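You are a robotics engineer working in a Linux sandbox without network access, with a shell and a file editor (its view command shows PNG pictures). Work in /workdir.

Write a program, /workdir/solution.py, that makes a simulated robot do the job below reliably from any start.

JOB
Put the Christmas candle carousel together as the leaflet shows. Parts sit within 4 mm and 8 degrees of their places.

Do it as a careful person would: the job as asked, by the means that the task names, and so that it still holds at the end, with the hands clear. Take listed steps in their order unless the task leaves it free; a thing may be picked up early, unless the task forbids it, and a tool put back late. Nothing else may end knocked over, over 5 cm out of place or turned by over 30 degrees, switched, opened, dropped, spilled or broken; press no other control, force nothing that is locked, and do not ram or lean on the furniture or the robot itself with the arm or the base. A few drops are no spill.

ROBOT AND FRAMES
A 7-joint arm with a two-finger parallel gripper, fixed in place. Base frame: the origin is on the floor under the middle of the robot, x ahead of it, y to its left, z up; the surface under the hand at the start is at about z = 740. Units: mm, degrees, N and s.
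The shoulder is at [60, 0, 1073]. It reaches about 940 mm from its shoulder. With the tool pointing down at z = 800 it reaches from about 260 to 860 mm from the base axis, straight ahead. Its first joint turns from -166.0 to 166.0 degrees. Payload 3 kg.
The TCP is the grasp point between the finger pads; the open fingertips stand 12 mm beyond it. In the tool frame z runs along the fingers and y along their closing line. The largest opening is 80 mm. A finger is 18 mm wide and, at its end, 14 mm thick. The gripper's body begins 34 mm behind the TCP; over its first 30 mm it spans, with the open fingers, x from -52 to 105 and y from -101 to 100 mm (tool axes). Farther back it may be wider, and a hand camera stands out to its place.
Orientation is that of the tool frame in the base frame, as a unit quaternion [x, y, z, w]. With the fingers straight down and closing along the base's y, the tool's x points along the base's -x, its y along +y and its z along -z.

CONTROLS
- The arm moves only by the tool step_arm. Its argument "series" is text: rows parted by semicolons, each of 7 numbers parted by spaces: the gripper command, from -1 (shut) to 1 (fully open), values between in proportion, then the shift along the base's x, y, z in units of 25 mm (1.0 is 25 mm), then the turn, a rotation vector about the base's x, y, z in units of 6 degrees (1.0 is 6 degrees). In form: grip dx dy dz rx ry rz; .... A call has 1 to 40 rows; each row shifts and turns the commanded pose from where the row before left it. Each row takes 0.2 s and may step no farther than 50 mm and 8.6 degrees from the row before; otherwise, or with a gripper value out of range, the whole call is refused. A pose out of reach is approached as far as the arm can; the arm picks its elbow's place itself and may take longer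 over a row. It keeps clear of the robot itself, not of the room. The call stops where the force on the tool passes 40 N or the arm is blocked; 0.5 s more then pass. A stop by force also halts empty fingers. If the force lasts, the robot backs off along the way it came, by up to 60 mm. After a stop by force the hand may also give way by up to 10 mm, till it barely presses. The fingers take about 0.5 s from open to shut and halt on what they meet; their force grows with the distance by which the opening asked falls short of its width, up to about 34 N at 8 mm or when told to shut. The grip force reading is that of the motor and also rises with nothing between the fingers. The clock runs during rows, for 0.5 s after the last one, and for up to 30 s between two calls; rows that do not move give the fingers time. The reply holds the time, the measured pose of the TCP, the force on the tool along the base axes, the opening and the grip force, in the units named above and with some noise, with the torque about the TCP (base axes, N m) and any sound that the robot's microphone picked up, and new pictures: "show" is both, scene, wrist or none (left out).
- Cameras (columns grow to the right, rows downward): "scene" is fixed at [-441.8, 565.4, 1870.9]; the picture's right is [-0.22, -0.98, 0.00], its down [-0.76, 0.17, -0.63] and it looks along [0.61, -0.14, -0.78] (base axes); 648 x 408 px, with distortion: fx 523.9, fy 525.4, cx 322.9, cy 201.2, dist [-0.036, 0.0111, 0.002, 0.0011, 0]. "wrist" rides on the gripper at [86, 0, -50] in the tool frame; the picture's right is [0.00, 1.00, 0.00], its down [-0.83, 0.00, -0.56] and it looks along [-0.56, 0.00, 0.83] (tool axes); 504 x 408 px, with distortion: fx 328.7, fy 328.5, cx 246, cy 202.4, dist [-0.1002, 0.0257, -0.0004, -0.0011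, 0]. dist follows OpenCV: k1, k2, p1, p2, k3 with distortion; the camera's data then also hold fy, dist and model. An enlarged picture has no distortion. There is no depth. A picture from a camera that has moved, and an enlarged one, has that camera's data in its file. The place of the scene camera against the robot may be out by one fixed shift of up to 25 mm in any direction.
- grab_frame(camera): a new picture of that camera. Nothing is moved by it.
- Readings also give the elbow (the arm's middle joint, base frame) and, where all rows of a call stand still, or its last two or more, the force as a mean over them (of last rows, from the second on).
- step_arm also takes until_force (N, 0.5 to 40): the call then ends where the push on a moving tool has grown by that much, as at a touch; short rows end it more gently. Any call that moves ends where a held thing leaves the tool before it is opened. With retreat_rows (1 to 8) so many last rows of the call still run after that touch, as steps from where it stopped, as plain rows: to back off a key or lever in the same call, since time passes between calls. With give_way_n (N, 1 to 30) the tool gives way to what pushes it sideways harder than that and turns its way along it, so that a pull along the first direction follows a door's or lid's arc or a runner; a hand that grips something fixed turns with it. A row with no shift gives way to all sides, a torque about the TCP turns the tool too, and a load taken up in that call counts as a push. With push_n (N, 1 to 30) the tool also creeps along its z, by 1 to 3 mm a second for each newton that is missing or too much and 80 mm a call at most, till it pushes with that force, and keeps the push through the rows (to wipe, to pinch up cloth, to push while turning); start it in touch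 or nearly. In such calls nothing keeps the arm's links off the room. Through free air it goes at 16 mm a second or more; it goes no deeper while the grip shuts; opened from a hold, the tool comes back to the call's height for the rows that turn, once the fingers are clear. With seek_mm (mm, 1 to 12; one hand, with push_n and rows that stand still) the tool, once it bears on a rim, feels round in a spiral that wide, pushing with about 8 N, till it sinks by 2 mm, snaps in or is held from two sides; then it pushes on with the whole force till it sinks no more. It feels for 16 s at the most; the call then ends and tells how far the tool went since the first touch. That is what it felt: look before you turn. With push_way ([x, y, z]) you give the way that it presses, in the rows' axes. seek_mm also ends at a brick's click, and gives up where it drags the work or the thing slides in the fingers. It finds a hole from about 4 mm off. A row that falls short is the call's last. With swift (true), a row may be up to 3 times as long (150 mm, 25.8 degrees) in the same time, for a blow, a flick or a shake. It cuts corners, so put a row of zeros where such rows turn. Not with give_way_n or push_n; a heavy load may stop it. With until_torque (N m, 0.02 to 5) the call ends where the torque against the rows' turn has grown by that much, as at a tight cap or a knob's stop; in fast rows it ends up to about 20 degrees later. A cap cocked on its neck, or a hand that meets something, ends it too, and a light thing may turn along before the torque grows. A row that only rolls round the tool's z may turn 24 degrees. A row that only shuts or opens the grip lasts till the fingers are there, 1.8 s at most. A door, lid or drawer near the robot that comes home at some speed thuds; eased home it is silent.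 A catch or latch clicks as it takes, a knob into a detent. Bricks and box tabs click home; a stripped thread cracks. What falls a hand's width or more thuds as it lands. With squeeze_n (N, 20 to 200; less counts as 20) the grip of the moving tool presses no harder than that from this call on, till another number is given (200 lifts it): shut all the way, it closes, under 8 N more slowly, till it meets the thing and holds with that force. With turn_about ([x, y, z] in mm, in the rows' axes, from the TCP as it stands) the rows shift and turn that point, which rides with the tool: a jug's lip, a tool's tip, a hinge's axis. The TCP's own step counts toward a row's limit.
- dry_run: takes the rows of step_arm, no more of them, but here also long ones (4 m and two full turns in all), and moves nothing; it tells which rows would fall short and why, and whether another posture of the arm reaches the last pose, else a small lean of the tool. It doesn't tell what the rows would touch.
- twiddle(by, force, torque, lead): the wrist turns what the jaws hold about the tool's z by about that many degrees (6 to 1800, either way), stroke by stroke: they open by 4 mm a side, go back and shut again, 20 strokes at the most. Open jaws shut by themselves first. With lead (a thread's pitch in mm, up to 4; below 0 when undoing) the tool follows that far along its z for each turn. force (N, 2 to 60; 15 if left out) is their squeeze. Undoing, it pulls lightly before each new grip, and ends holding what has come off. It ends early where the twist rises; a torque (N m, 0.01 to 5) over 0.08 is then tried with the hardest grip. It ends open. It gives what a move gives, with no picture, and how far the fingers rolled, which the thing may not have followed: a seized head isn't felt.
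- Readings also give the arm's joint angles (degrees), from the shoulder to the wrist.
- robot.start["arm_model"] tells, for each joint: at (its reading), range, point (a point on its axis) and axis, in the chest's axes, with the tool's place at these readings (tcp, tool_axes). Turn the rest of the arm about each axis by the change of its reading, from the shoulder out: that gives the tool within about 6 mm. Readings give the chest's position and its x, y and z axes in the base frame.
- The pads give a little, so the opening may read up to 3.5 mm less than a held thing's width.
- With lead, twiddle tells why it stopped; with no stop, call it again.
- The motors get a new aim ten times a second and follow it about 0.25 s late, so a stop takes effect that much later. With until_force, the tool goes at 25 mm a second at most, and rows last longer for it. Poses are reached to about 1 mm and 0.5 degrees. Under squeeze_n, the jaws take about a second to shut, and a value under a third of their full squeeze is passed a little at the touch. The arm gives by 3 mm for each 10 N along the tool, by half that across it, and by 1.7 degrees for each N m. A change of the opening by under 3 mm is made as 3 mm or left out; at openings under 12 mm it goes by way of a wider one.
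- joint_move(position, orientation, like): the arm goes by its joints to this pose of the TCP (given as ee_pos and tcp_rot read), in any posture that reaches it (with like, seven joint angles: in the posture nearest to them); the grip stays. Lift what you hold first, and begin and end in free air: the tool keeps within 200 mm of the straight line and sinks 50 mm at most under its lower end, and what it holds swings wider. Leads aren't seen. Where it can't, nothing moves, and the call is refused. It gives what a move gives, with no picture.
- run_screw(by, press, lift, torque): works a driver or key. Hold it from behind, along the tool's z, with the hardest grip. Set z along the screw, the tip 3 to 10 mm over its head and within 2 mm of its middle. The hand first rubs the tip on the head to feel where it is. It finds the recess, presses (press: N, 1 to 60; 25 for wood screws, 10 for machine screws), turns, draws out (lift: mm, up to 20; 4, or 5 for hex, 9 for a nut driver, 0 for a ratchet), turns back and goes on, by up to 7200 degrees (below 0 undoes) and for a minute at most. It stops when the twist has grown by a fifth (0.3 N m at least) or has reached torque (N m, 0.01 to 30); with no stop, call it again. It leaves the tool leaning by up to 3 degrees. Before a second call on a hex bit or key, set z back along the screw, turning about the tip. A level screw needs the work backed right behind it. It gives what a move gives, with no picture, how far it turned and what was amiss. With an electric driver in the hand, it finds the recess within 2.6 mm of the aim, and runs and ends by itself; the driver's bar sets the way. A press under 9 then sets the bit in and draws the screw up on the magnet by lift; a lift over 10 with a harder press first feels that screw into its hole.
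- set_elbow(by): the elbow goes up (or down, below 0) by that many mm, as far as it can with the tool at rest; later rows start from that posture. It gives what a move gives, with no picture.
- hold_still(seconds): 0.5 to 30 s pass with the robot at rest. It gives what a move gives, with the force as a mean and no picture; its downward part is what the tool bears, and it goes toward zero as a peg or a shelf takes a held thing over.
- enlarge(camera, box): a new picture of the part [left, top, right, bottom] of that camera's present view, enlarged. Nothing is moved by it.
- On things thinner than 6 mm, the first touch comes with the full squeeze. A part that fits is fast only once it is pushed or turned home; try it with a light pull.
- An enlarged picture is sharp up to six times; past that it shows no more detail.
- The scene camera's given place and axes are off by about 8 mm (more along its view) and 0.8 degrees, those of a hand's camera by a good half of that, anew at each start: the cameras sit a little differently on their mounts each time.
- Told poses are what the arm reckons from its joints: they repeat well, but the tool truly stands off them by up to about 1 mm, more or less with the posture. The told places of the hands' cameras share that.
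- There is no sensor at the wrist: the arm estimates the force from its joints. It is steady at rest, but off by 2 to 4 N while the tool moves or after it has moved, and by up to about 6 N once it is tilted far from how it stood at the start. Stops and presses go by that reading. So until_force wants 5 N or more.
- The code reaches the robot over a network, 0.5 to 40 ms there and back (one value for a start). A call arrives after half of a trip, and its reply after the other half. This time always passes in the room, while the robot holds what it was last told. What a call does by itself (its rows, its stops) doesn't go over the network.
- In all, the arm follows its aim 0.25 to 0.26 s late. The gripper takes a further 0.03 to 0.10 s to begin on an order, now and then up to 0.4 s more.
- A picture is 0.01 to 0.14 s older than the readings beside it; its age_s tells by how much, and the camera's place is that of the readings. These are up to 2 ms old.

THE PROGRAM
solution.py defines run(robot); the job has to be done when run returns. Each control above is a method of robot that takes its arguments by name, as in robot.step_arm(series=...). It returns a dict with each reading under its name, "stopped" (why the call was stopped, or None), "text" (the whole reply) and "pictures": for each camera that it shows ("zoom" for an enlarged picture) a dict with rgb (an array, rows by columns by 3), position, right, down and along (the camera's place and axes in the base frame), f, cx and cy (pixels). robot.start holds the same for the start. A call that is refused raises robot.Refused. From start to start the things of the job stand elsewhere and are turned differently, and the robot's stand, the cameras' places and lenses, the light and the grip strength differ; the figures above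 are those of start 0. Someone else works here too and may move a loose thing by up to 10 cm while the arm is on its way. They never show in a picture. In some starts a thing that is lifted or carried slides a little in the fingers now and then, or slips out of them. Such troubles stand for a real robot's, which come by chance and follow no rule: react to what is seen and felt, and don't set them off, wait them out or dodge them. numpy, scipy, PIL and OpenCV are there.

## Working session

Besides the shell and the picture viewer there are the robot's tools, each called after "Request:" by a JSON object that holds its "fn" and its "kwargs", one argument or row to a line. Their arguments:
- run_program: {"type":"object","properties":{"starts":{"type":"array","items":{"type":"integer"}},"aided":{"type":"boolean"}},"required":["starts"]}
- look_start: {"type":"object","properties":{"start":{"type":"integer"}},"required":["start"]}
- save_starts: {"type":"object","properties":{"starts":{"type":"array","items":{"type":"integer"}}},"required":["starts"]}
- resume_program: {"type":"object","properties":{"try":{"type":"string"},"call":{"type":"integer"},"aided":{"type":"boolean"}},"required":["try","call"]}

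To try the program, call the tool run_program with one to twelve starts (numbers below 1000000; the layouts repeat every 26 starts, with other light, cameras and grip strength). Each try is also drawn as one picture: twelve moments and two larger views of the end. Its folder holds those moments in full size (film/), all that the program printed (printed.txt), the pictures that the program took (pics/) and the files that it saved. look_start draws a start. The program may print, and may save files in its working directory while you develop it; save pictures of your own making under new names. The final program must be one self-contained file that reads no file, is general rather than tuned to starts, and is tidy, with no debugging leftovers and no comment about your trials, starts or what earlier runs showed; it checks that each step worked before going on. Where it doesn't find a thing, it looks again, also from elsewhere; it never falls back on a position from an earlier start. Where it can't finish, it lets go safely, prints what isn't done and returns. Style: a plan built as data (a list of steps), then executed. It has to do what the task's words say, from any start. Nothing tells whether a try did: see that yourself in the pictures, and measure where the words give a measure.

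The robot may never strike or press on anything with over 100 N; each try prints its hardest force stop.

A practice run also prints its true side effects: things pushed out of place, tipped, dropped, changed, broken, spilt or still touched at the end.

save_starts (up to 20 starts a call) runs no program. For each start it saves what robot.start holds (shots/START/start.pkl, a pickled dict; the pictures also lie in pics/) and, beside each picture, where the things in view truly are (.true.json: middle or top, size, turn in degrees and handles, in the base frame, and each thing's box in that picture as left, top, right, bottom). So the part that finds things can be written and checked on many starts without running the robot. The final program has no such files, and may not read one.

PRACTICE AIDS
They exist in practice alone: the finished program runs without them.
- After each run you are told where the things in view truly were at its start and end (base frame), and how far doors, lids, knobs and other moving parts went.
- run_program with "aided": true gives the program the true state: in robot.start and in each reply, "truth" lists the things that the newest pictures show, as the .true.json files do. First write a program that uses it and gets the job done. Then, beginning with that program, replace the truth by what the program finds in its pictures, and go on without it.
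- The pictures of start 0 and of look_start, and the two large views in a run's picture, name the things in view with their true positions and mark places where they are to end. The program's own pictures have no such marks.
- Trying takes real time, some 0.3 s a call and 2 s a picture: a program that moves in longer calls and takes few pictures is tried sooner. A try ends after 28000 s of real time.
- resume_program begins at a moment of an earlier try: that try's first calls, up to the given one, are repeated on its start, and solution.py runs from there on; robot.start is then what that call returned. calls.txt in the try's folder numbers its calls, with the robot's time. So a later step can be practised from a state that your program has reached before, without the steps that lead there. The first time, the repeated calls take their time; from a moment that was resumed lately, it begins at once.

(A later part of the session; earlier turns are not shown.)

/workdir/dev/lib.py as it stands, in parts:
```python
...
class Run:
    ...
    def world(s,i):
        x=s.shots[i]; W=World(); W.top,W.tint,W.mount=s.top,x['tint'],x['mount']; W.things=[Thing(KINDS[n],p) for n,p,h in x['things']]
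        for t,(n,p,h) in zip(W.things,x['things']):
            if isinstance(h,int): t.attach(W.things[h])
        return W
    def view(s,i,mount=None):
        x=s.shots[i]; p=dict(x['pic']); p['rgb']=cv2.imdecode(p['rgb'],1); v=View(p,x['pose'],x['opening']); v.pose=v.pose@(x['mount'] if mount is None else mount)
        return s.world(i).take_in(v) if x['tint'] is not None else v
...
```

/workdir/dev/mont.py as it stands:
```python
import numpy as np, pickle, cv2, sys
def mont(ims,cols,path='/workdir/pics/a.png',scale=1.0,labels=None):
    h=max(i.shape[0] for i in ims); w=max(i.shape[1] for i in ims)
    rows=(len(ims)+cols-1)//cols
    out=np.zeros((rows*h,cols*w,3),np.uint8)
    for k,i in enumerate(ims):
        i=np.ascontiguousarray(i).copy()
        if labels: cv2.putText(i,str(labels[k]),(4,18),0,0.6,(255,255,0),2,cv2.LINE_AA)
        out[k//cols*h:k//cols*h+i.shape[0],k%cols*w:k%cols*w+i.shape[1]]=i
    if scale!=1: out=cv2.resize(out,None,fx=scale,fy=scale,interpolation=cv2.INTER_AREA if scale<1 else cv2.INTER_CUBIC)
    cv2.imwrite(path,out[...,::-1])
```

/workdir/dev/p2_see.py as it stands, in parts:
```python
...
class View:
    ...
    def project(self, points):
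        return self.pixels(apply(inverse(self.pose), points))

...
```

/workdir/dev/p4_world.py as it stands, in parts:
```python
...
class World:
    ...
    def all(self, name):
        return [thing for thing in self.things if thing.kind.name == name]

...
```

Request:
{"fn": "run_program", "kwargs": {
  "starts": [124,125,126,127,128,129,130,131,132,133,134,135]
}}

```text
start 124: the program ran to its end; ended at 951 s after 657 calls; force stops 0; side effects: none; picture: runs/029_start124/film.png
truly, at the start (base frame, mm): carousel base middle [420.0, 430.0, 768.0], turned -62.0 degrees; carousel turntable middle [380.0, 690.0, 813.0], turned 150.0 degrees; wooden tree middle [284.0, 731.0, 769.0], turned -163.0 degrees; wooden tree middle [119.0, 739.0, 769.0], turned 17.0 degrees; wooden snowman middle [655.0, 381.0, 764.0], turned -9.0 degrees; carousel post middle [161.0, 668.0, 811.0], turned -27.0 degrees; carousel candle middle [260.0, 618.0, 781.0], turned -27.0 degrees; carousel post middle [210.0, 643.0, 811.0], turned -27.0 degrees; carousel candle middle [309.0, 592.0, 781.0], turned -27.0 degrees; carousel bridge middle [242.0, 367.0, 746.0], turned 134.0 degrees; fan hub middle [501.0, 200.0, 762.0], turned -146.0 degrees; fan vane middle [560.0, 319.0, 764.0], turned 43.0 degrees; fan vane middle [547.0, 79.0, 752.0], turned -76.0 degrees; fan vane middle [631.0, 243.0, 764.0], turned 43.0 degrees; fan vane middle [738.0, 213.0, 752.0], turned 28.0 degrees; fan vane middle [726.0, 8.0, 752.0], turned -60.0 degrees
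truly, at the end (base frame, mm): carousel base middle [417.0, 426.0, 768.0], turned -63.0 degrees; carousel turntable middle [417.0, 426.0, 837.0], turned 120.0 degrees; wooden tree middle [383.0, 426.0, 801.0], turned -29.0 degrees; wooden tree middle [434.0, 455.0, 801.0], turned -43.0 degrees; wooden snowman middle [434.0, 397.0, 796.0], turned -71.0 degrees; carousel post middle [383.0, 492.0, 813.0], turned -48.0 degrees; carousel candle middle [486.0, 462.0, 799.0], turned 29.0 degrees; carousel post middle [450.0, 361.0, 813.0], turned -32.0 degrees; carousel candle middle [347.0, 391.0, 799.0], turned -60.0 degrees; carousel bridge middle [416.0, 426.0, 857.0], turned 117.0 degrees; fan hub middle [417.0, 427.0, 907.0], turned -124.0 degrees; fan vane middle [383.0, 378.0, 904.0], turned -124.0 degrees; fan vane middle [476.0, 422.0, 904.0], turned -4.0 degrees; fan vane middle [450.0, 475.0, 904.0], turned 56.0 degrees; fan vane middle [391.0, 480.0, 904.0], turned 116.0 degrees; fan vane middle [443.0, 374.0, 904.0], turned -64.0 degrees
 657 END cpu 250.80 wall 3220.38 | ['The carousel is put together.'] | drops: [] | troubles 0

start 125: the program ran to its end; ended at 1028 s after 717 calls; force stops 0; side effects: none; picture: runs/029_start125/film.png
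truly, at the start (base frame, mm): carousel base middle [417.0, 417.0, 768.0], turned -45.0 degrees; carousel turntable middle [374.0, 645.0, 813.0], turned -50.0 degrees; wooden tree middle [272.0, 719.0, 769.0], turned 157.0 degrees; wooden tree middle [-2.0, 670.0, 769.0], turned 102.0 degrees; wooden snowman middle [500.0, 82.0, 764.0], turned 81.0 degrees; carousel post middle [110.0, 668.0, 811.0], turned -40.0 degrees; carousel candle middle [194.0, 596.0, 781.0], turned -40.0 degrees; carousel post middle [152.0, 632.0, 811.0], turned -40.0 degrees; carousel candle middle [236.0, 560.0, 781.0], turned -40.0 degrees; carousel bridge middle [118.0, 505.0, 746.0], turned -69.0 degrees; fan hub middle [369.0, 238.0, 762.0], turned 111.0 degrees; fan vane middle [608.0, 310.0, 752.0], turned 35.0 degrees; fan vane middle [823.0, 113.0, 751.0], turned -68.0 degrees; fan vane middle [777.0, 296.0, 752.0], turned -26.0 degrees; fan vane middle [645.0, 425.0, 752.0], turned 93.0 degrees; fan vane middle [533.0, 194.0, 752.0], turned 114.0 degrees
truly, at the end (base frame, mm): carousel base middle [417.0, 417.0, 768.0], turned -45.0 degrees; carousel turntable middle [417.0, 417.0, 837.0], turned -104.0 degrees; wooden tree middle [425.0, 449.0, 801.0], turned 127.0 degrees; wooden tree middle [385.0, 407.0, 801.0], turned 148.0 degrees; wooden snowman middle [442.0, 393.0, 796.0], turned 50.0 degrees; carousel post middle [469.0, 365.0, 813.0], turned -120.0 degrees; carousel candle middle [472.0, 472.0, 799.0], turned 46.0 degrees; carousel post middle [365.0, 469.0, 813.0], turned -30.0 degrees; carousel candle middle [362.0, 361.0, 799.0], turned -73.0 degrees; carousel bridge middle [418.0, 417.0, 857.0], turned -45.0 degrees; fan hub middle [417.0, 417.0, 907.0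], turned 136.0 degrees; fan vane middle [460.0, 376.0, 904.0], turned -44.0 degrees; fan vane middle [361.0, 400.0, 904.0], turned -164.0 degrees; fan vane middle [403.0, 360.0, 904.0], turned -104.0 degrees; fan vane middle [374.0, 457.0, 904.0], turned 137.0 degrees; fan vane middle [431.0, 474.0, 904.0], turned 76.0 degrees
 717 END cpu 292.06 wall 3437.20 | ['The carousel is put together.'] | drops: [] | troubles 1

start 126: the program ran to its end; ended at 1073 s after 730 calls; force stops 0; side effects: none; picture: runs/029_start126/film.png
truly, at the start (base frame, mm): carousel base middle [413.0, 504.0, 768.0], turned -40.0 degrees; carousel turntable middle [267.0, 811.0, 813.0], turned 14.0 degrees; wooden tree middle [196.0, 519.0, 769.0], turned 168.0 degrees; wooden tree middle [14.0, 735.0, 769.0], turned 69.0 degrees; wooden snowman middle [502.0, 224.0, 764.0], turned -4.0 degrees; carousel post middle [110.0, 745.0, 811.0], turned -38.0 degrees; carousel candle middle [198.0, 677.0, 781.0], turned -38.0 degrees; carousel post middle [154.0, 711.0, 811.0], turned -38.0 degrees; carousel candle middle [242.0, 644.0, 781.0], turned -38.0 degrees; carousel bridge middle [259.0, 402.0, 746.0], turned -34.0 degrees; fan hub middle [388.0, 289.0, 762.0], turned -6.0 degrees; fan vane middle [636.0, 513.0, 751.0], turned 141.0 degrees; fan vane middle [641.0, 92.0, 752.0], turned 34.0 degrees; fan vane middle [879.0, 295.0, 752.0], turned -19.0 degrees; fan vane middle [686.0, 368.0, 751.0], turned -74.0 degrees; fan vane middle [798.0, 350.0, 752.0], turned -139.0 degrees
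truly, at the end (base frame, mm): carousel base middle [413.0, 501.0, 768.0], turned -41.0 degrees; carousel turntable middle [413.0, 501.0, 837.0], turned 20.0 degrees; wooden tree middle [420.0, 535.0, 801.0], turned 143.0 degrees; wooden tree middle [382.0, 490.0, 801.0], turned 118.0 degrees; wooden snowman middle [440.0, 479.0, 796.0], turned -45.0 degrees; carousel post middle [469.0, 453.0, 813.0], turned -116.0 degrees; carousel candle middle [464.0, 560.0, 799.0], turned 54.0 degrees; carousel post middle [357.0, 549.0, 813.0], turned -26.0 degrees; carousel candle middle [362.0, 443.0, 799.0], turned -70.0 degrees; carousel bridge middle [413.0, 500.0, 857.0], turned -41.0 degrees; fan hub middle [414.0, 502.0, 907.0], turned 24.0 degrees; fan vane middle [360.0, 478.0, 904.0], turned -156.0 degrees; fan vane middle [407.0, 443.0, 904.0], turned -96.0 degrees; fan vane middle [420.0, 560.0, 904.0], turned 84.0 degrees; fan vane middle [366.0, 537.0, 904.0], turned 143.0 degrees; fan vane middle [461.0, 467.0, 904.0], turned -37.0 degrees
 730 END cpu 323.91 wall 3677.80 | ['The carousel is put together.'] | drops: [] | troubles 2

start 127: the program ran to its end; ended at 1115 s after 734 calls; force stops 0; side effects: none; picture: runs/029_start127/film.png
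truly, at the start (base frame, mm): carousel base middle [488.0, 346.0, 768.0], turned -45.0 degrees; carousel turntable middle [389.0, 536.0, 813.0], turned 131.0 degrees; wooden tree middle [183.0, 721.0, 769.0], turned 20.0 degrees; wooden tree middle [277.0, 758.0, 769.0], turned -48.0 degrees; wooden snowman middle [272.0, 319.0, 764.0], turned 47.0 degrees; carousel post middle [179.0, 550.0, 811.0], turned -36.0 degrees; carousel candle middle [269.0, 484.0, 781.0], turned -36.0 degrees; carousel post middle [224.0, 517.0, 811.0], turned -36.0 degrees; carousel candle middle [313.0, 451.0, 781.0], turned -36.0 degrees; carousel bridge middle [139.0, 440.0, 746.0], turned 158.0 degrees; fan hub middle [712.0, 368.0, 762.0], turned 87.0 degrees; fan vane middle [591.0, 487.0, 752.0], turned 82.0 degrees; fan vane middle [768.0, -61.0, 752.0], turned -47.0 degrees; fan vane middle [454.0, 161.0, 752.0], turned -27.0 degrees; fan vane middle [742.0, 259.0, 751.0], turned -163.0 degrees; fan vane middle [836.0, 131.0, 752.0], turned 152.0 degrees
truly, at the end (base frame, mm): carousel base middle [488.0, 346.0, 768.0], turned -45.0 degrees; carousel turntable middle [488.0, 346.0, 837.0], turned 136.0 degrees; wooden tree middle [496.0, 379.0, 801.0], turned 51.0 degrees; wooden tree middle [456.0, 337.0, 801.0], turned -48.0 degrees; wooden snowman middle [513.0, 323.0, 796.0], turned -27.0 degrees; carousel post middle [540.0, 294.0, 813.0], turned -120.0 degrees; carousel candle middle [543.0, 401.0, 799.0], turned -14.0 degrees; carousel post middle [436.0, 399.0, 813.0], turned -15.0 degrees; carousel candle middle [433.0, 291.0, 799.0], turned -73.0 degrees; carousel bridge middle [488.0, 346.0, 857.0], turned 135.0 degrees; fan hub middle [488.0, 346.0,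 907.0], turned 78.0 degrees; fan vane middle [432.0, 328.0, 904.0], turned -162.0 degrees; fan vane middle [501.0, 404.0, 904.0], turned 78.0 degrees; fan vane middle [544.0, 364.0, 904.0], turned 18.0 degrees; fan vane middle [444.0, 386.0, 904.0], turned 138.0 degrees; fan vane middle [475.0, 288.0, 904.0], turned -102.0 degrees
 734 END cpu 350.08 wall 3729.27 | ['The carousel is put together.'] | drops: [] | troubles 2

start 128: the program ran to its end; ended at 1156 s after 749 calls; force stops 0; side effects: none; picture: runs/029_start128/film.png
truly, at the start (base frame, mm): carousel base middle [684.0, 113.0, 768.0], turned -84.0 degrees; carousel turntable middle [726.0, 343.0, 813.0], turned 162.0 degrees; wooden tree middle [537.0, 211.0, 769.0], turned -97.0 degrees; wooden tree middle [635.0, 464.0, 769.0], turned -111.0 degrees; wooden snowman middle [447.0, -328.0, 764.0], turned 29.0 degrees; carousel post middle [540.0, 463.0, 811.0], turned -90.0 degrees; carousel candle middle [540.0, 352.0, 781.0], turned -90.0 degrees; carousel post middle [540.0, 408.0, 811.0], turned -90.0 degrees; carousel candle middle [540.0, 297.0, 781.0], turned -90.0 degrees; carousel bridge middle [440.0, 417.0, 746.0], turned -99.0 degrees; fan hub middle [467.0, -78.0, 762.0], turned -30.0 degrees; fan vane middle [504.0, 42.0, 752.0], turned -179.0 degrees; fan vane middle [638.0, -108.0, 752.0], turned -101.0 degrees; fan vane middle [459.0, -178.0, 751.0], turned -36.0 degrees; fan vane middle [779.0, -194.0, 752.0], turned -28.0 degrees; fan vane middle [694.0, -316.0, 752.0], turned -177.0 degrees
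truly, at the end (base frame, mm): carousel base middle [684.0, 113.0, 768.0], turned -84.0 degrees; carousel turntable middle [683.0, 113.0, 837.0], turned 96.0 degrees; wooden tree middle [687.0, 79.0, 801.0], turned 178.0 degrees; wooden tree middle [711.0, 133.0, 801.0], turned -104.0 degrees; wooden snowman middle [652.0, 127.0, 796.0], turned -101.0 degrees; carousel post middle [676.0, 187.0, 813.0], turned -84.0 degrees; carousel candle middle [761.0, 120.0, 799.0], turned 7.0 degrees; carousel post middle [691.0, 39.0, 813.0], turned -173.0 degrees; carousel candle middle [606.0, 105.0, 799.0], turned -113.0 degrees; carousel bridge middle [684.0, 114.0, 857.0], turned 96.0 degrees; fan hub middle [683.0, 113.0, 907.0], turned -32.0 degrees; fan vane middle [634.0, 144.0, 904.0], turned 147.0 degrees; fan vane middle [681.0, 54.0, 904.0], turned -93.0 degrees; fan vane middle [686.0, 172.0, 904.0], turned 87.0 degrees; fan vane middle [736.0, 140.0, 904.0], turned 28.0 degrees; fan vane middle [631.0, 85.0, 904.0], turned -152.0 degrees
 749 END cpu 438.36 wall 3868.32 | ['The carousel is put together.'] | drops: [] | troubles 0

start 129: the program ran to its end; ended at 1034 s after 717 calls; force stops 0; side effects: none; picture: runs/029_start129/film.png
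truly, at the start (base frame, mm): carousel base middle [513.0, 452.0, 768.0], turned 49.0 degrees; carousel turntable middle [378.0, 659.0, 813.0], turned -125.0 degrees; wooden tree middle [389.0, 830.0, 769.0], turned 37.0 degrees; wooden tree middle [87.0, 599.0, 769.0], turned -80.0 degrees; wooden snowman middle [458.0, 301.0, 764.0], turned -99.0 degrees; carousel post middle [148.0, 642.0, 811.0], turned -46.0 degrees; carousel candle middle [225.0, 562.0, 781.0], turned -46.0 degrees; carousel post middle [186.0, 602.0, 811.0], turned -46.0 degrees; carousel candle middle [263.0, 522.0, 781.0], turned -46.0 degrees; carousel bridge middle [234.0, 429.0, 746.0], turned -35.0 degrees; fan hub middle [625.0, 140.0, 762.0], turned -178.0 degrees; fan vane middle [696.0, 47.0, 752.0], turned 154.0 degrees; fan vane middle [728.0, 420.0, 752.0], turned -11.0 degrees; fan vane middle [525.0, 215.0, 752.0], turned -144.0 degrees; fan vane middle [765.0, 286.0, 751.0], turned -72.0 degrees; fan vane middle [806.0, 200.0, 764.0], turned 38.0 degrees
truly, at the end (base frame, mm): carousel base middle [513.0, 452.0, 768.0], turned 49.0 degrees; carousel turntable middle [513.0, 452.0, 837.0], turned 168.0 degrees; wooden tree middle [503.0, 484.0, 801.0], turned -81.0 degrees; wooden tree middle [546.0, 445.0, 801.0], turned 162.0 degrees; wooden snowman middle [490.0, 427.0, 796.0], turned 70.0 degrees; carousel post middle [561.0, 508.0, 813.0], turned -116.0 degrees; carousel candle middle [454.0, 503.0, 799.0], turned 65.0 degrees; carousel post middle [463.0, 397.0, 813.0], turned -71.0 degrees; carousel candle middle [571.0, 400.0, 799.0], turned -116.0 degrees; carousel bridge middle [512.0, 452.0, 857.0], turned -131.0 degrees; fan hub middle [513.0, 452.0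, 907.0], turned -129.0 degrees; fan vane middle [492.0, 507.0, 904.0], turned 111.0 degrees; fan vane middle [455.0, 461.0, 904.0], turned 171.0 degrees; fan vane middle [571.0, 443.0, 904.0], turned -9.0 degrees; fan vane middle [534.0, 397.0, 904.0], turned -69.0 degrees; fan vane middle [550.0, 498.0, 904.0], turned 51.0 degrees
 717 END cpu 268.85 wall 3356.18 | ['The carousel is put together.'] | drops: [] | troubles 2

start 130: the program ran to its end; ended at 1023 s after 703 calls; force stops 1, the hardest at 40 N; side effects: none; picture: runs/029_start130/film.png
truly, at the start (base frame, mm): carousel base middle [488.0, 354.0, 768.0], turned -45.0 degrees; carousel turntable middle [335.0, 612.0, 813.0], turned -127.0 degrees; wooden tree middle [490.0, 669.0, 769.0], turned 39.0 degrees; wooden tree middle [100.0, 499.0, 769.0], turned -123.0 degrees; wooden snowman middle [676.0, 4.0, 764.0], turned 131.0 degrees; carousel post middle [196.0, 568.0, 811.0], turned -45.0 degrees; carousel candle middle [274.0, 489.0, 781.0], turned -45.0 degrees; carousel post middle [235.0, 529.0, 811.0], turned -45.0 degrees; carousel candle middle [313.0, 450.0, 781.0], turned -45.0 degrees; carousel bridge middle [241.0, 389.0, 746.0], turned 142.0 degrees; fan hub middle [541.0, 108.0, 762.0], turned 83.0 degrees; fan vane middle [623.0, 434.0, 752.0], turned -41.0 degrees; fan vane middle [655.0, 199.0, 764.0], turned 46.0 degrees; fan vane middle [416.0, 149.0, 752.0], turned 137.0 degrees; fan vane middle [742.0, 287.0, 751.0], turned 158.0 degrees; fan vane middle [830.0, 164.0, 752.0], turned -26.0 degrees
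truly, at the end (base frame, mm): carousel base middle [488.0, 354.0, 768.0], turned -45.0 degrees; carousel turntable middle [488.0, 354.0, 837.0], turned -104.0 degrees; wooden tree middle [456.0, 344.0, 801.0], turned 39.0 degrees; wooden tree middle [496.0, 386.0, 801.0], turned -153.0 degrees; wooden snowman middle [513.0, 329.0, 796.0], turned 117.0 degrees; carousel post middle [540.0, 301.0, 813.0], turned -120.0 degrees; carousel candle middle [543.0, 409.0, 799.0], turned -13.0 degrees; carousel post middle [435.0, 406.0, 813.0], turned -30.0 degrees; carousel candle middle [433.0, 299.0, 799.0], turned -74.0 degrees; carousel bridge middle [488.0, 353.0, 857.0], turned -45.0 degrees; fan hub middle [488.0, 353.0, 907.0], turned 134.0 degrees; fan vane middle [431.0, 339.0, 904.0], turned -166.0 degrees; fan vane middle [545.0, 368.0, 904.0], turned 14.0 degrees; fan vane middle [529.0, 311.0, 904.0], turned -46.0 degrees; fan vane middle [472.0, 297.0, 904.0], turned -106.0 degrees; fan vane middle [447.0, 396.0, 904.0], turned 134.0 degrees
 703 END cpu 271.72 wall 3382.62 | ['The carousel is put together.'] | drops: [] | troubles 0

start 131: the program ran to its end; ended at 1032 s after 713 calls; force stops 0; side effects: none; picture: runs/029_start131/film.png
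truly, at the start (base frame, mm): carousel base middle [478.0, -5.0, 768.0], turned -12.0 degrees; carousel turntable middle [611.0, 246.0, 813.0], turned 14.0 degrees; wooden tree middle [486.0, 465.0, 769.0], turned 29.0 degrees; wooden tree middle [738.0, 408.0, 769.0], turned 79.0 degrees; wooden snowman middle [319.0, 45.0, 764.0], turned -54.0 degrees; carousel post middle [451.0, 362.0, 811.0], turned -106.0 degrees; carousel candle middle [421.0, 255.0, 781.0], turned -106.0 degrees; carousel post middle [436.0, 309.0, 811.0], turned -106.0 degrees; carousel candle middle [406.0, 203.0, 781.0], turned -106.0 degrees; carousel bridge middle [303.0, 290.0, 746.0], turned 109.0 degrees; fan hub middle [387.0, -366.0, 762.0], turned 177.0 degrees; fan vane middle [332.0, -199.0, 752.0], turned 162.0 degrees; fan vane middle [678.0, 116.0, 752.0], turned 43.0 degrees; fan vane middle [559.0, -224.0, 751.0], turned 55.0 degrees; fan vane middle [356.0, -453.0, 751.0], turned -158.0 degrees; fan vane middle [620.0, -320.0, 752.0], turned -4.0 degrees
truly, at the end (base frame, mm): carousel base middle [478.0, -5.0, 768.0], turned -12.0 degrees; carousel turntable middle [478.0, -5.0, 837.0], turned -72.0 degrees; wooden tree middle [511.0, -12.0, 801.0], turned 18.0 degrees; wooden tree middle [467.0, 27.0, 801.0], turned 7.0 degrees; wooden snowman middle [456.0, -31.0, 796.0], turned -156.0 degrees; carousel post middle [550.0, -20.0, 813.0], turned -132.0 degrees; carousel candle middle [462.0, -82.0, 799.0], turned -88.0 degrees; carousel post middle [406.0, 10.0, 813.0], turned -132.0 degrees; carousel candle middle [494.0, 71.0, 799.0], turned -102.0 degrees; carousel bridge middle [478.0, -6.0, 857.0], turned -12.0 degrees; fan hub middle [479.0, -5.0, 907.0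], turned -129.0 degrees; fan vane middle [420.0, 5.0, 904.0], turned 171.0 degrees; fan vane middle [515.0, 41.0, 904.0], turned 51.0 degrees; fan vane middle [500.0, -59.0, 904.0], turned -69.0 degrees; fan vane middle [441.0, -50.0, 904.0], turned -129.0 degrees; fan vane middle [537.0, -14.0, 904.0], turned -9.0 degrees
 713 END cpu 304.90 wall 3639.13 | ['The carousel is put together.'] | drops: [] | troubles 1

start 132: the program ran to its end; ended at 1125 s after 724 calls; force stops 0; side effects: none; picture: runs/029_start132/film.png
truly, at the start (base frame, mm): carousel base middle [404.0, 457.0, 768.0], turned -45.0 degrees; carousel turntable middle [324.0, 688.0, 813.0], turned 37.0 degrees; wooden tree middle [236.0, 803.0, 769.0], turned -129.0 degrees; wooden tree middle [194.0, 674.0, 769.0], turned -83.0 degrees; wooden snowman middle [513.0, 173.0, 764.0], turned -100.0 degrees; carousel post middle [115.0, 627.0, 811.0], turned -61.0 degrees; carousel candle middle [169.0, 530.0, 781.0], turned -61.0 degrees; carousel post middle [142.0, 579.0, 811.0], turned -61.0 degrees; carousel candle middle [197.0, 482.0, 781.0], turned -61.0 degrees; carousel bridge middle [95.0, 470.0, 746.0], turned 136.0 degrees; fan hub middle [238.0, 375.0, 762.0], turned 172.0 degrees; fan vane middle [567.0, 82.0, 752.0], turned 5.0 degrees; fan vane middle [428.0, 241.0, 752.0], turned -37.0 degrees; fan vane middle [624.0, 459.0, 752.0], turned 46.0 degrees; fan vane middle [802.0, 263.0, 752.0], turned -2.0 degrees; fan vane middle [817.0, 112.0, 752.0], turned 158.0 degrees
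truly, at the end (base frame, mm): carousel base middle [404.0, 457.0, 768.0], turned -45.0 degrees; carousel turntable middle [404.0, 456.0, 837.0], turned 16.0 degrees; wooden tree middle [371.0, 447.0, 801.0], turned 127.0 degrees; wooden tree middle [412.0, 489.0, 801.0], turned -128.0 degrees; wooden snowman middle [428.0, 433.0, 796.0], turned -131.0 degrees; carousel post middle [352.0, 510.0, 813.0], turned -61.0 degrees; carousel candle middle [459.0, 511.0, 799.0], turned 30.0 degrees; carousel post middle [456.0, 404.0, 813.0], turned -46.0 degrees; carousel candle middle [348.0, 402.0, 799.0], turned -76.0 degrees; carousel bridge middle [404.0, 456.0, 857.0], turned 135.0 degrees; fan hub middle [404.0, 457.0, 907.0], turned 139.0 degrees; fan vane middle [348.0, 438.0, 904.0], turned -161.0 degrees; fan vane middle [416.0, 515.0, 904.0], turned 79.0 degrees; fan vane middle [448.0, 418.0, 904.0], turned -41.0 degrees; fan vane middle [460.0, 475.0, 904.0], turned 19.0 degrees; fan vane middle [359.0, 496.0, 904.0], turned 139.0 degrees
 724 END cpu 347.26 wall 3790.72 | ['The carousel is put together.'] | drops: [] | troubles 2

start 133: the program ran to its end; ended at 1041 s after 704 calls; force stops 0; side effects: none; picture: runs/029_start133/film.png
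truly, at the start (base frame, mm): carousel base middle [428.0, 442.0, 768.0], turned -50.0 degrees; carousel turntable middle [303.0, 704.0, 813.0], turned -49.0 degrees; wooden tree middle [315.0, 565.0, 769.0], turned 38.0 degrees; wooden tree middle [190.0, 691.0, 769.0], turned 94.0 degrees; wooden snowman middle [807.0, 108.0, 764.0], turned -170.0 degrees; carousel post middle [117.0, 651.0, 811.0], turned -48.0 degrees; carousel candle middle [191.0, 568.0, 781.0], turned -48.0 degrees; carousel post middle [153.0, 610.0, 811.0], turned -48.0 degrees; carousel candle middle [227.0, 527.0, 781.0], turned -48.0 degrees; carousel bridge middle [110.0, 491.0, 746.0], turned -47.0 degrees; fan hub middle [627.0, 354.0, 762.0], turned 103.0 degrees; fan vane middle [576.0, 147.0, 752.0], turned -47.0 degrees; fan vane middle [282.0, 254.0, 741.0], turned -5.0 degrees; fan vane middle [449.0, 221.0, 752.0], turned 51.0 degrees; fan vane middle [694.0, 237.0, 752.0], turned 105.0 degrees; fan vane middle [633.0, 43.0, 752.0], turned 171.0 degrees
truly, at the end (base frame, mm): carousel base middle [428.0, 441.0, 768.0], turned -50.0 degrees; carousel turntable middle [428.0, 441.0, 837.0], turned -110.0 degrees; wooden tree middle [440.0, 473.0, 801.0], turned 18.0 degrees; wooden tree middle [395.0, 435.0, 801.0], turned 149.0 degrees; wooden snowman middle [450.0, 414.0, 796.0], turned 154.0 degrees; carousel post middle [380.0, 498.0, 813.0], turned -49.0 degrees; carousel candle middle [487.0, 491.0, 799.0], turned 43.0 degrees; carousel post middle [476.0, 385.0, 813.0], turned -50.0 degrees; carousel candle middle [368.0, 391.0, 799.0], turned -63.0 degrees; carousel bridge middle [428.0, 441.0, 857.0], turned -50.0 degrees; fan hub middle [428.0, 441.0, 907.0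], turned 130.0 degrees; fan vane middle [448.0, 497.0, 904.0], turned 70.0 degrees; fan vane middle [408.0, 386.0, 904.0], turned -110.0 degrees; fan vane middle [370.0, 431.0, 904.0], turned -170.0 degrees; fan vane middle [390.0, 486.0, 904.0], turned 130.0 degrees; fan vane middle [486.0, 451.0, 904.0], turned 10.0 degrees
 704 END cpu 325.30 wall 3575.76 | ['The carousel is put together.'] | drops: [] | troubles 1

start 134: the program ran to its end; ended at 1174 s after 762 calls; force stops 0; side effects: none; picture: runs/029_start134/film.png
truly, at the start (base frame, mm): carousel base middle [523.0, 381.0, 768.0], turned -49.0 degrees; carousel turntable middle [400.0, 567.0, 813.0], turned 45.0 degrees; wooden tree middle [351.0, 315.0, 769.0], turned 16.0 degrees; wooden tree middle [375.0, 724.0, 769.0], turned 75.0 degrees; wooden snowman middle [428.0, 89.0, 764.0], turned -9.0 degrees; carousel post middle [193.0, 557.0, 811.0], turned -44.0 degrees; carousel candle middle [273.0, 480.0, 781.0], turned -44.0 degrees; carousel post middle [233.0, 519.0, 811.0], turned -44.0 degrees; carousel candle middle [313.0, 442.0, 781.0], turned -44.0 degrees; carousel bridge middle [116.0, 509.0, 746.0], turned 132.0 degrees; fan hub middle [510.0, 133.0, 762.0], turned 43.0 degrees; fan vane middle [899.0, 79.0, 752.0], turned -114.0 degrees; fan vane middle [740.0, 307.0, 751.0], turned -22.0 degrees; fan vane middle [706.0, -84.0, 752.0], turned -83.0 degrees; fan vane middle [437.0, 213.0, 751.0], turned 93.0 degrees; fan vane middle [682.0, 260.0, 752.0], turned -54.0 degrees
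truly, at the end (base frame, mm): carousel base middle [523.0, 381.0, 768.0], turned -49.0 degrees; carousel turntable middle [523.0, 381.0, 837.0], turned 12.0 degrees; wooden tree middle [534.0, 414.0, 801.0], turned 14.0 degrees; wooden tree middle [490.0, 374.0, 801.0], turned -94.0 degrees; wooden snowman middle [546.0, 356.0, 796.0], turned -102.0 degrees; carousel post middle [571.0, 325.0, 813.0], turned -123.0 degrees; carousel candle middle [581.0, 432.0, 799.0], turned -17.0 degrees; carousel post middle [474.0, 437.0, 813.0], turned -35.0 degrees; carousel candle middle [464.0, 330.0, 799.0], turned -78.0 degrees; carousel bridge middle [523.0, 381.0, 857.0], turned 131.0 degrees; fan hub middle [523.0, 381.0, 907.0], turned 67.0 degrees; fan vane middle [464.0, 374.0, 904.0], turned -173.0 degrees; fan vane middle [500.0, 327.0, 904.0], turned -113.0 degrees; fan vane middle [546.0, 436.0, 904.0], turned 67.0 degrees; fan vane middle [487.0, 428.0, 904.0], turned 127.0 degrees; fan vane middle [558.0, 334.0, 904.0], turned -53.0 degrees
 762 END cpu 357.81 wall 3807.52 | ['The carousel is put together.'] | drops: [] | troubles 3

start 135: the program ran to its end; ended at 1188 s after 766 calls; force stops 1, the hardest at 40 N; side effects: none; picture: runs/029_start135/film.png
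truly, at the start (base frame, mm): carousel base middle [544.0, 362.0, 768.0], turned -44.0 degrees; carousel turntable middle [528.0, 669.0, 813.0], turned -94.0 degrees; wooden tree middle [173.0, 550.0, 769.0], turned 154.0 degrees; wooden tree middle [396.0, 585.0, 769.0], turned 170.0 degrees; wooden snowman middle [824.0, 209.0, 764.0], turned 164.0 degrees; carousel post middle [262.0, 567.0, 811.0], turned -44.0 degrees; carousel candle middle [341.0, 489.0, 781.0], turned -44.0 degrees; carousel post middle [301.0, 528.0, 811.0], turned -44.0 degrees; carousel candle middle [381.0, 451.0, 781.0], turned -44.0 degrees; carousel bridge middle [278.0, 413.0, 746.0], turned 143.0 degrees; fan hub middle [584.0, 126.0, 762.0], turned -90.0 degrees; fan vane middle [772.0, 337.0, 752.0], turned 96.0 degrees; fan vane middle [482.0, 174.0, 752.0], turned -177.0 degrees; fan vane middle [716.0, 76.0, 751.0], turned -54.0 degrees; fan vane middle [907.0, -68.0, 751.0], turned 6.0 degrees; fan vane middle [732.0, -44.0, 752.0], turned -149.0 degrees
truly, at the end (base frame, mm): carousel base middle [544.0, 362.0, 768.0], turned -43.0 degrees; carousel turntable middle [544.0, 362.0, 837.0], turned -101.0 degrees; wooden tree middle [512.0, 351.0, 801.0], turned -172.0 degrees; wooden tree middle [551.0, 396.0, 801.0], turned 144.0 degrees; wooden snowman middle [570.0, 339.0, 796.0], turned 31.0 degrees; carousel post middle [598.0, 311.0, 813.0], turned -119.0 degrees; carousel candle middle [597.0, 419.0, 799.0], turned -13.0 degrees; carousel post middle [490.0, 413.0, 813.0], turned -103.0 degrees; carousel candle middle [490.0, 305.0, 799.0], turned -88.0 degrees; carousel bridge middle [544.0, 362.0, 857.0], turned 136.0 degrees; fan hub middle [544.0, 362.0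, 907.0], turned -103.0 degrees; fan vane middle [558.0, 420.0, 904.0], turned 77.0 degrees; fan vane middle [488.0, 345.0, 904.0], turned -163.0 degrees; fan vane middle [501.0, 403.0, 904.0], turned 137.0 degrees; fan vane middle [587.0, 322.0, 904.0], turned -43.0 degrees; fan vane middle [531.0, 305.0, 904.0], turned -103.0 degrees
 766 END cpu 398.91 wall 3890.61 | ['The carousel is put together.'] | drops: [] | troubles 2
```

```bash
cd /workdir/dev; ./tr 029 | cut -c1-200; grep -h "  press" ../runs/029*/log.txt | awk '{print $3}' | sort -n | awk '{a[NR]=$1}END{print NR,a[1],a[int(NR/2)],a[NR-3],a[NR-2],a[NR-1],a[NR]}'; grep -h "inspect vane" ../runs/029*/log.txt | awk '{print $6}' | sort -n | awk '{a[NR]=$1}END{print NR,a[1],a[int(NR/2)],a[NR-1],a[NR]}'; grep -H "STOP" ../runs/029*/log.txt | cut -c9-120; grep -h "  press" ../runs/029*/log.txt | sed 's/.*\[//; s/\]//' | awk '{print $3}' | sort -n | awk '{a[NR]=$1}END{print NR,a[1],a[int(NR/2)],a[NR-1],a[NR]}'
```

```text
76 -0.44 0.59 1.99 1.99 2.06 2.06
72 -1.05 -0.15 0.91 1.22
029_start125/log.txt: 107 STOP step_arm stopped in row 2: the held thing left the tool; the commanded pose is no
029_start126/log.txt: 230 STOP step_arm stopped in row 3: it sank and bears again, or is held from two sides; th
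029_start130/log.txt: 393 STOP step_arm stopped in row 1: the force on the tool passed its limit at 40 N (the re
029_start131/log.txt: 203 STOP step_arm stopped in row 3: it sank and bears again, or is held from two sides; th
029_start134/log.txt:  63 STOP step_arm stopped in row 5: the held thing left the tool; the commanded pose is no
029_start134/log.txt: 578 STOP step_arm stopped in row 3: the held thing left the tool; the commanded pose is no
029_start135/log.txt:  53 STOP step_arm stopped in row 1: the force on the tool passed its limit at 40 N (the re
76 -0.8 2.5 4.9 5.grep: /workdir/runs/029/log.txt: No such file or directory
```

```bash
cd /workdir/dev; cat tr; ./tr '029*' | cut -c1-170; grep -h "  press" ../runs/029*/log.txt | awk '$3>1.4'; sed -n 388,396p ../runs/029_start130/calls.txt;  ./lg 029_start130 386 396 150; ./lg 029_start135 48 58 150
```

```text
#!/bin/bash
# tr RUN_START : drops, troubles (repeats folded)
grep -E " (DROP|TROUBLE|STOP|REFUSED|SOUND|unload|forget) " /workdir/runs/$1/log.txt | awk '{k=$0; sub(/^ *[0-9]+ /,"",k); if(k==p){n++} else {if(n)printf " x%d",n+1; printf "\n%s",substr($0,1,100); n=0}; p=k} END{if(n)printf " x%d",n+1; print ""}' | sed 's/TROUBLE //' | head -${2:-40}

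/workdir/runs/029_start125/log.txt: 107 STOP step_arm stopped in row 2: the held thing left the tool
/workdir/runs/029_start125/log.txt: 108 the turntable slipped out of the fingers
/workdir/runs/029_start126/log.txt:  56 unload (698.2 -15.0 749.2|50.3 -2.4 -75.3)
/workdir/runs/029_start126/log.txt: 230 STOP step_arm stopped in row 3: it sank and bears again, or 
/workdir/runs/029_start126/log.txt: 295 the bridge could not be gripped
/workdir/runs/029_start126/log.txt: 383 something has been moved
/workdir/runs/029_start126/log.txt: 652 REFUSED joint_move it found no way there; nothing moved
/workdir/runs/029_start127/log.txt: 345 the hub is not where it was
/workdir/runs/029_start127/log.txt: 585 unload (813.8 6.4 755.1|128.0 0.0 -28.0)
/workdir/runs/029_start127/log.txt: 590 something has been moved
/workdir/runs/029_start129/log.txt: 179 something has been moved
/workdir/runs/029_start129/log.txt: 449 something has been moved
/workdir/runs/029_start130/log.txt: 393 STOP step_arm stopped in row 1: the force on the tool passed
/workdir/runs/029_start131/log.txt: 203 STOP step_arm stopped in row 3: it sank and bears again, or 
/workdir/runs/029_start131/log.txt: 536 something has been moved
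/workdir/runs/029_start132/log.txt: 366 something has been moved
/workdir/runs/029_start132/log.txt: 433 something has been moved
/workdir/runs/029_start132/log.txt: 616 unload (698.4 174.4 755.1|-131.9 0.0 -28.0)
/workdir/runs/029_start133/log.txt:  64 something has been moved
/workdir/runs/029_start133/log.txt:  74 unload (785.9 -64.0 746.1|150.0 -9.4 -90.0)
/workdir/runs/029_start134/log.txt:  63 STOP step_arm stopped in row 5: the held thing left the tool
/workdir/runs/029_start134/log.txt:  64 the vane slipped out of the fingers
/workdir/runs/029_start134/log.txt: 109 something has been moved
/workdir/runs/029_start134/log.txt: 578 STOP step_arm stopped in row 3: the held thing left the tool
/workdir/runs/029_start134/log.txt: 579 the vane slipped out of the fingers
/workdir/runs/029_start135/log.txt:  53 STOP step_arm stopped in row 1: the force on the tool passed
/workdir/runs/029_start135/log.txt: 108 unload (496.5 508.8 753.3|145.1 -7.7 -112.1)
/workdir/runs/029_start135/log.txt: 123 the vane is not where it was
/workdir/runs/029_start135/log.txt: 408 the hub could not be gripped
 455   press 1.45 [ 0.9 -1.2  2.4]
 508   press 1.99 [-1.5  1.3  2.9]
 509   press 1.99 [-1.4  1.5  3.3]
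 579   press 1.50 [1.4 0.3 1.7]
 580   press 1.50 [1.5 0.4 1.9]
 633   press 2.06 [-0.8 -0.8  4.5]
 634   press 2.06 [-0.8 -0.8  4.6]
 701   press 1.73 [1.2 1.9 2.6]
 702   press 1.73 [1.4 2.1 2.5]
388 597.2 s step_arm
389 598.3 s hold_still
390 598.3 s grab_frame
391 599.6 s step_arm
392 601.9 s step_arm
393 602.7 s step_arm
394 603.8 s step_arm
395 604.7 s step_arm
396 605.8 s hold_still
#73  390   sight vane (628.8 171.8 762.2|46.1 2.9 0.1) 0.77 179
 393 STOP step_arm stopped in row 1: the force on the tool passed its limit at 40 N (the readings are from after the stop); the commanded pose is now 
 393   gripped 8.80 (631.3 174.2 787.5|-134.1 -2.9 -180.0)
#14   49   sight vane (692.0 104.2 745.5|-53.5 -6.0 -79.5) 0.78 295
  53 STOP step_arm stopped in row 1: the force on the tool passed its limit at 40 N (the readings are from after the stop); the commanded pose is now 
  55   gripped 2.10 (731.4 54.2 773.8|131.7 0.1 157.2)
```

```bash
cd /workdir/dev; python3 - <<'E'
from lib import *
ims=[]
for s in range(124,136):
    r=Run(f'029_start{s}'); n=len(r.shots); v=r.view(n-1); W=r.world(n-1); b,=W.all('base'); m=v.project(b.middle+60*Z)
    im=cv2.getRectSubPix(v.rgb,(230,230),tuple(map(float,m))); ims.append(cv2.resize(im,(320,320),interpolation=cv2.INTER_CUBIC)[::-1,::-1].copy())
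mont(ims,4,labels=list(range(124,136)))
E
```

```text
(no output)
```

View /workdir/pics/a.png

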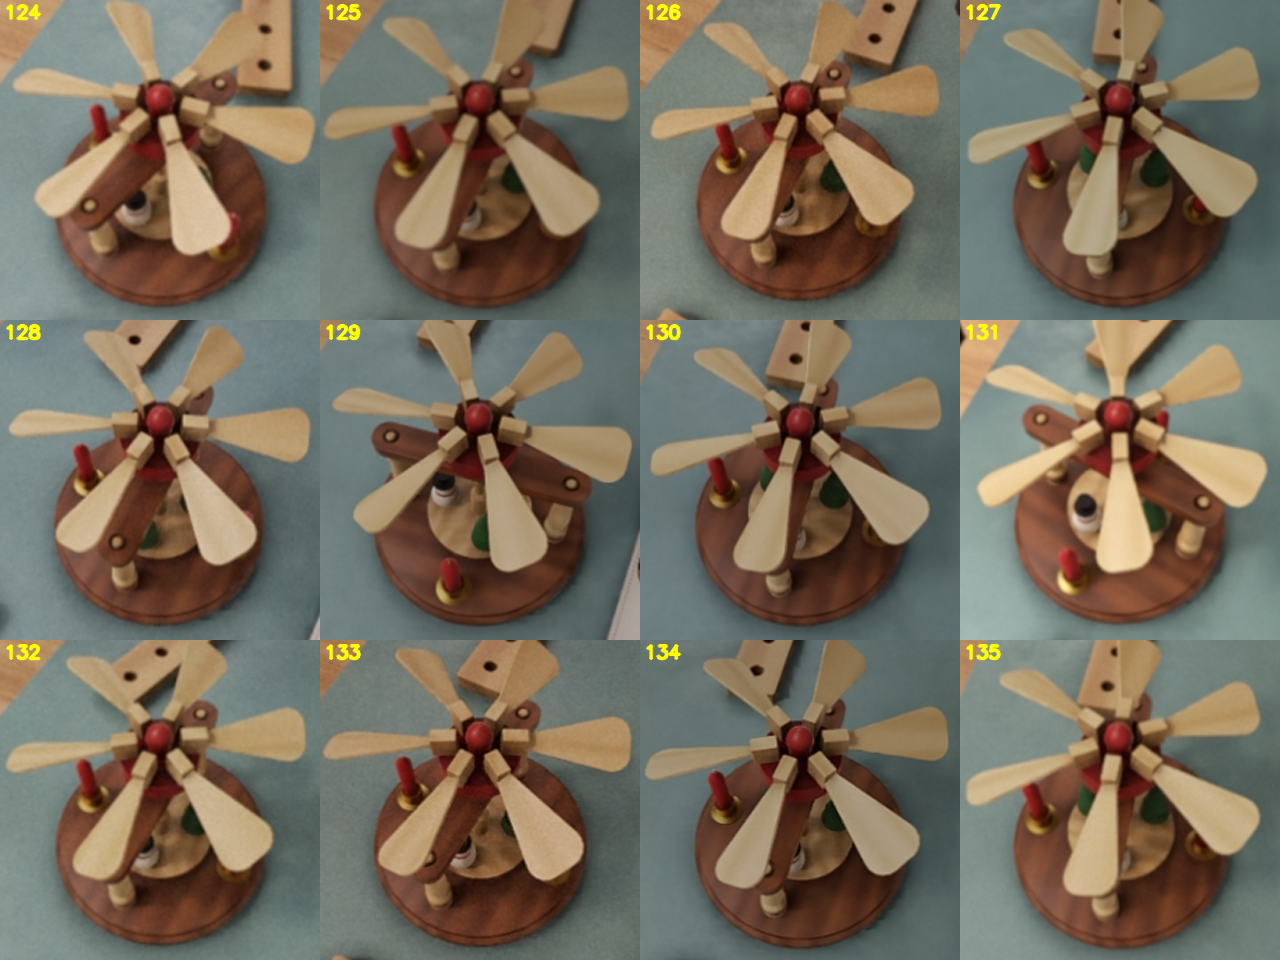

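```bash
cd /workdir/dev; ./lg 029_start126 284 322 150; echo; ./lg 029_start135 398 432 150; echo; grep -n "could not be" ../runs/028_start113/log.txt
```

```text
#56  286   sight base (413.2 501.0 740.4|138.9 0.0 0.0) 0.81 444
 286   sight post (468.7 452.3 761.7|3.9 -0.3 0.1) 0.80 279
 286   seat 0.45 0.31
 286   seat 0.45 0.31
 286 move bridge 28 3.52 (258.8 402.2 740.0|146.2 0.0 0.0) tool (230.6 421.1 754.0|-33.8 0.0 180.0)
#57  292   sight bridge (258.4 402.0 739.2|146.3 0.0 0.0) 0.86 269
 294   stop in row 9:  [-0.5  1.3 -0.1] [230.4 421.9 764.1]
 295 TROUBLE the bridge could not be gripped
#58 #59 #60  305 follow (413.3 499.7 740.4|138.9 0.0 0.0) 0.68 2164
 305 move bridge 28 3.48 (233.0 449.4 740.0|145.4 0.0 0.0) tool (205.0 468.7 754.0|-34.6 0.0 180.0)
#61  309   sight bridge (232.7 450.0 739.3|145.4 0.0 0.0) 0.85 269
 312   gripped 27.80 (204.6 469.2 754.6|-34.4 -0.1 -180.0)
 316   sight bridge (232.6 450.2 808.9|145.6 -0.4 -0.3) 0.85 235
#62  320   sight bridge (412.8 499.3 945.6|138.9 0.0 0.3) 0.76 237
#63  320   sight base (412.4 500.6 740.4|138.8 0.0 0.0) 0.69 615

#75  403   sight hub (585.3 126.2 739.0|30.0 0.0 0.0) 0.63 479
 406   gripped 0.00 (584.9 125.9 756.0|179.7 -0.1 179.9)
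 408 TROUBLE the hub could not be gripped
#76 #77 #78  418 follow (544.8 362.3 740.2|136.2 0.0 0.0) 0.70 1597
 418 move hub 58 2.46 (509.1 184.2 740.0|30.1 0.0 0.0) tool (509.1 184.2 755.0|-149.9 0.0 -180.0)
#79  422   sight hub (509.2 184.2 739.4|29.6 0.0 0.0) 0.63 474
 425   gripped 56.70 (509.7 184.5 755.8|-150.0 -0.2 179.9)
 429   sight hub (508.6 184.2 808.5|29.8 0.2 0.1) 0.69 317
#80 

203: 299 TROUBLE the bridge could not be gripped
```

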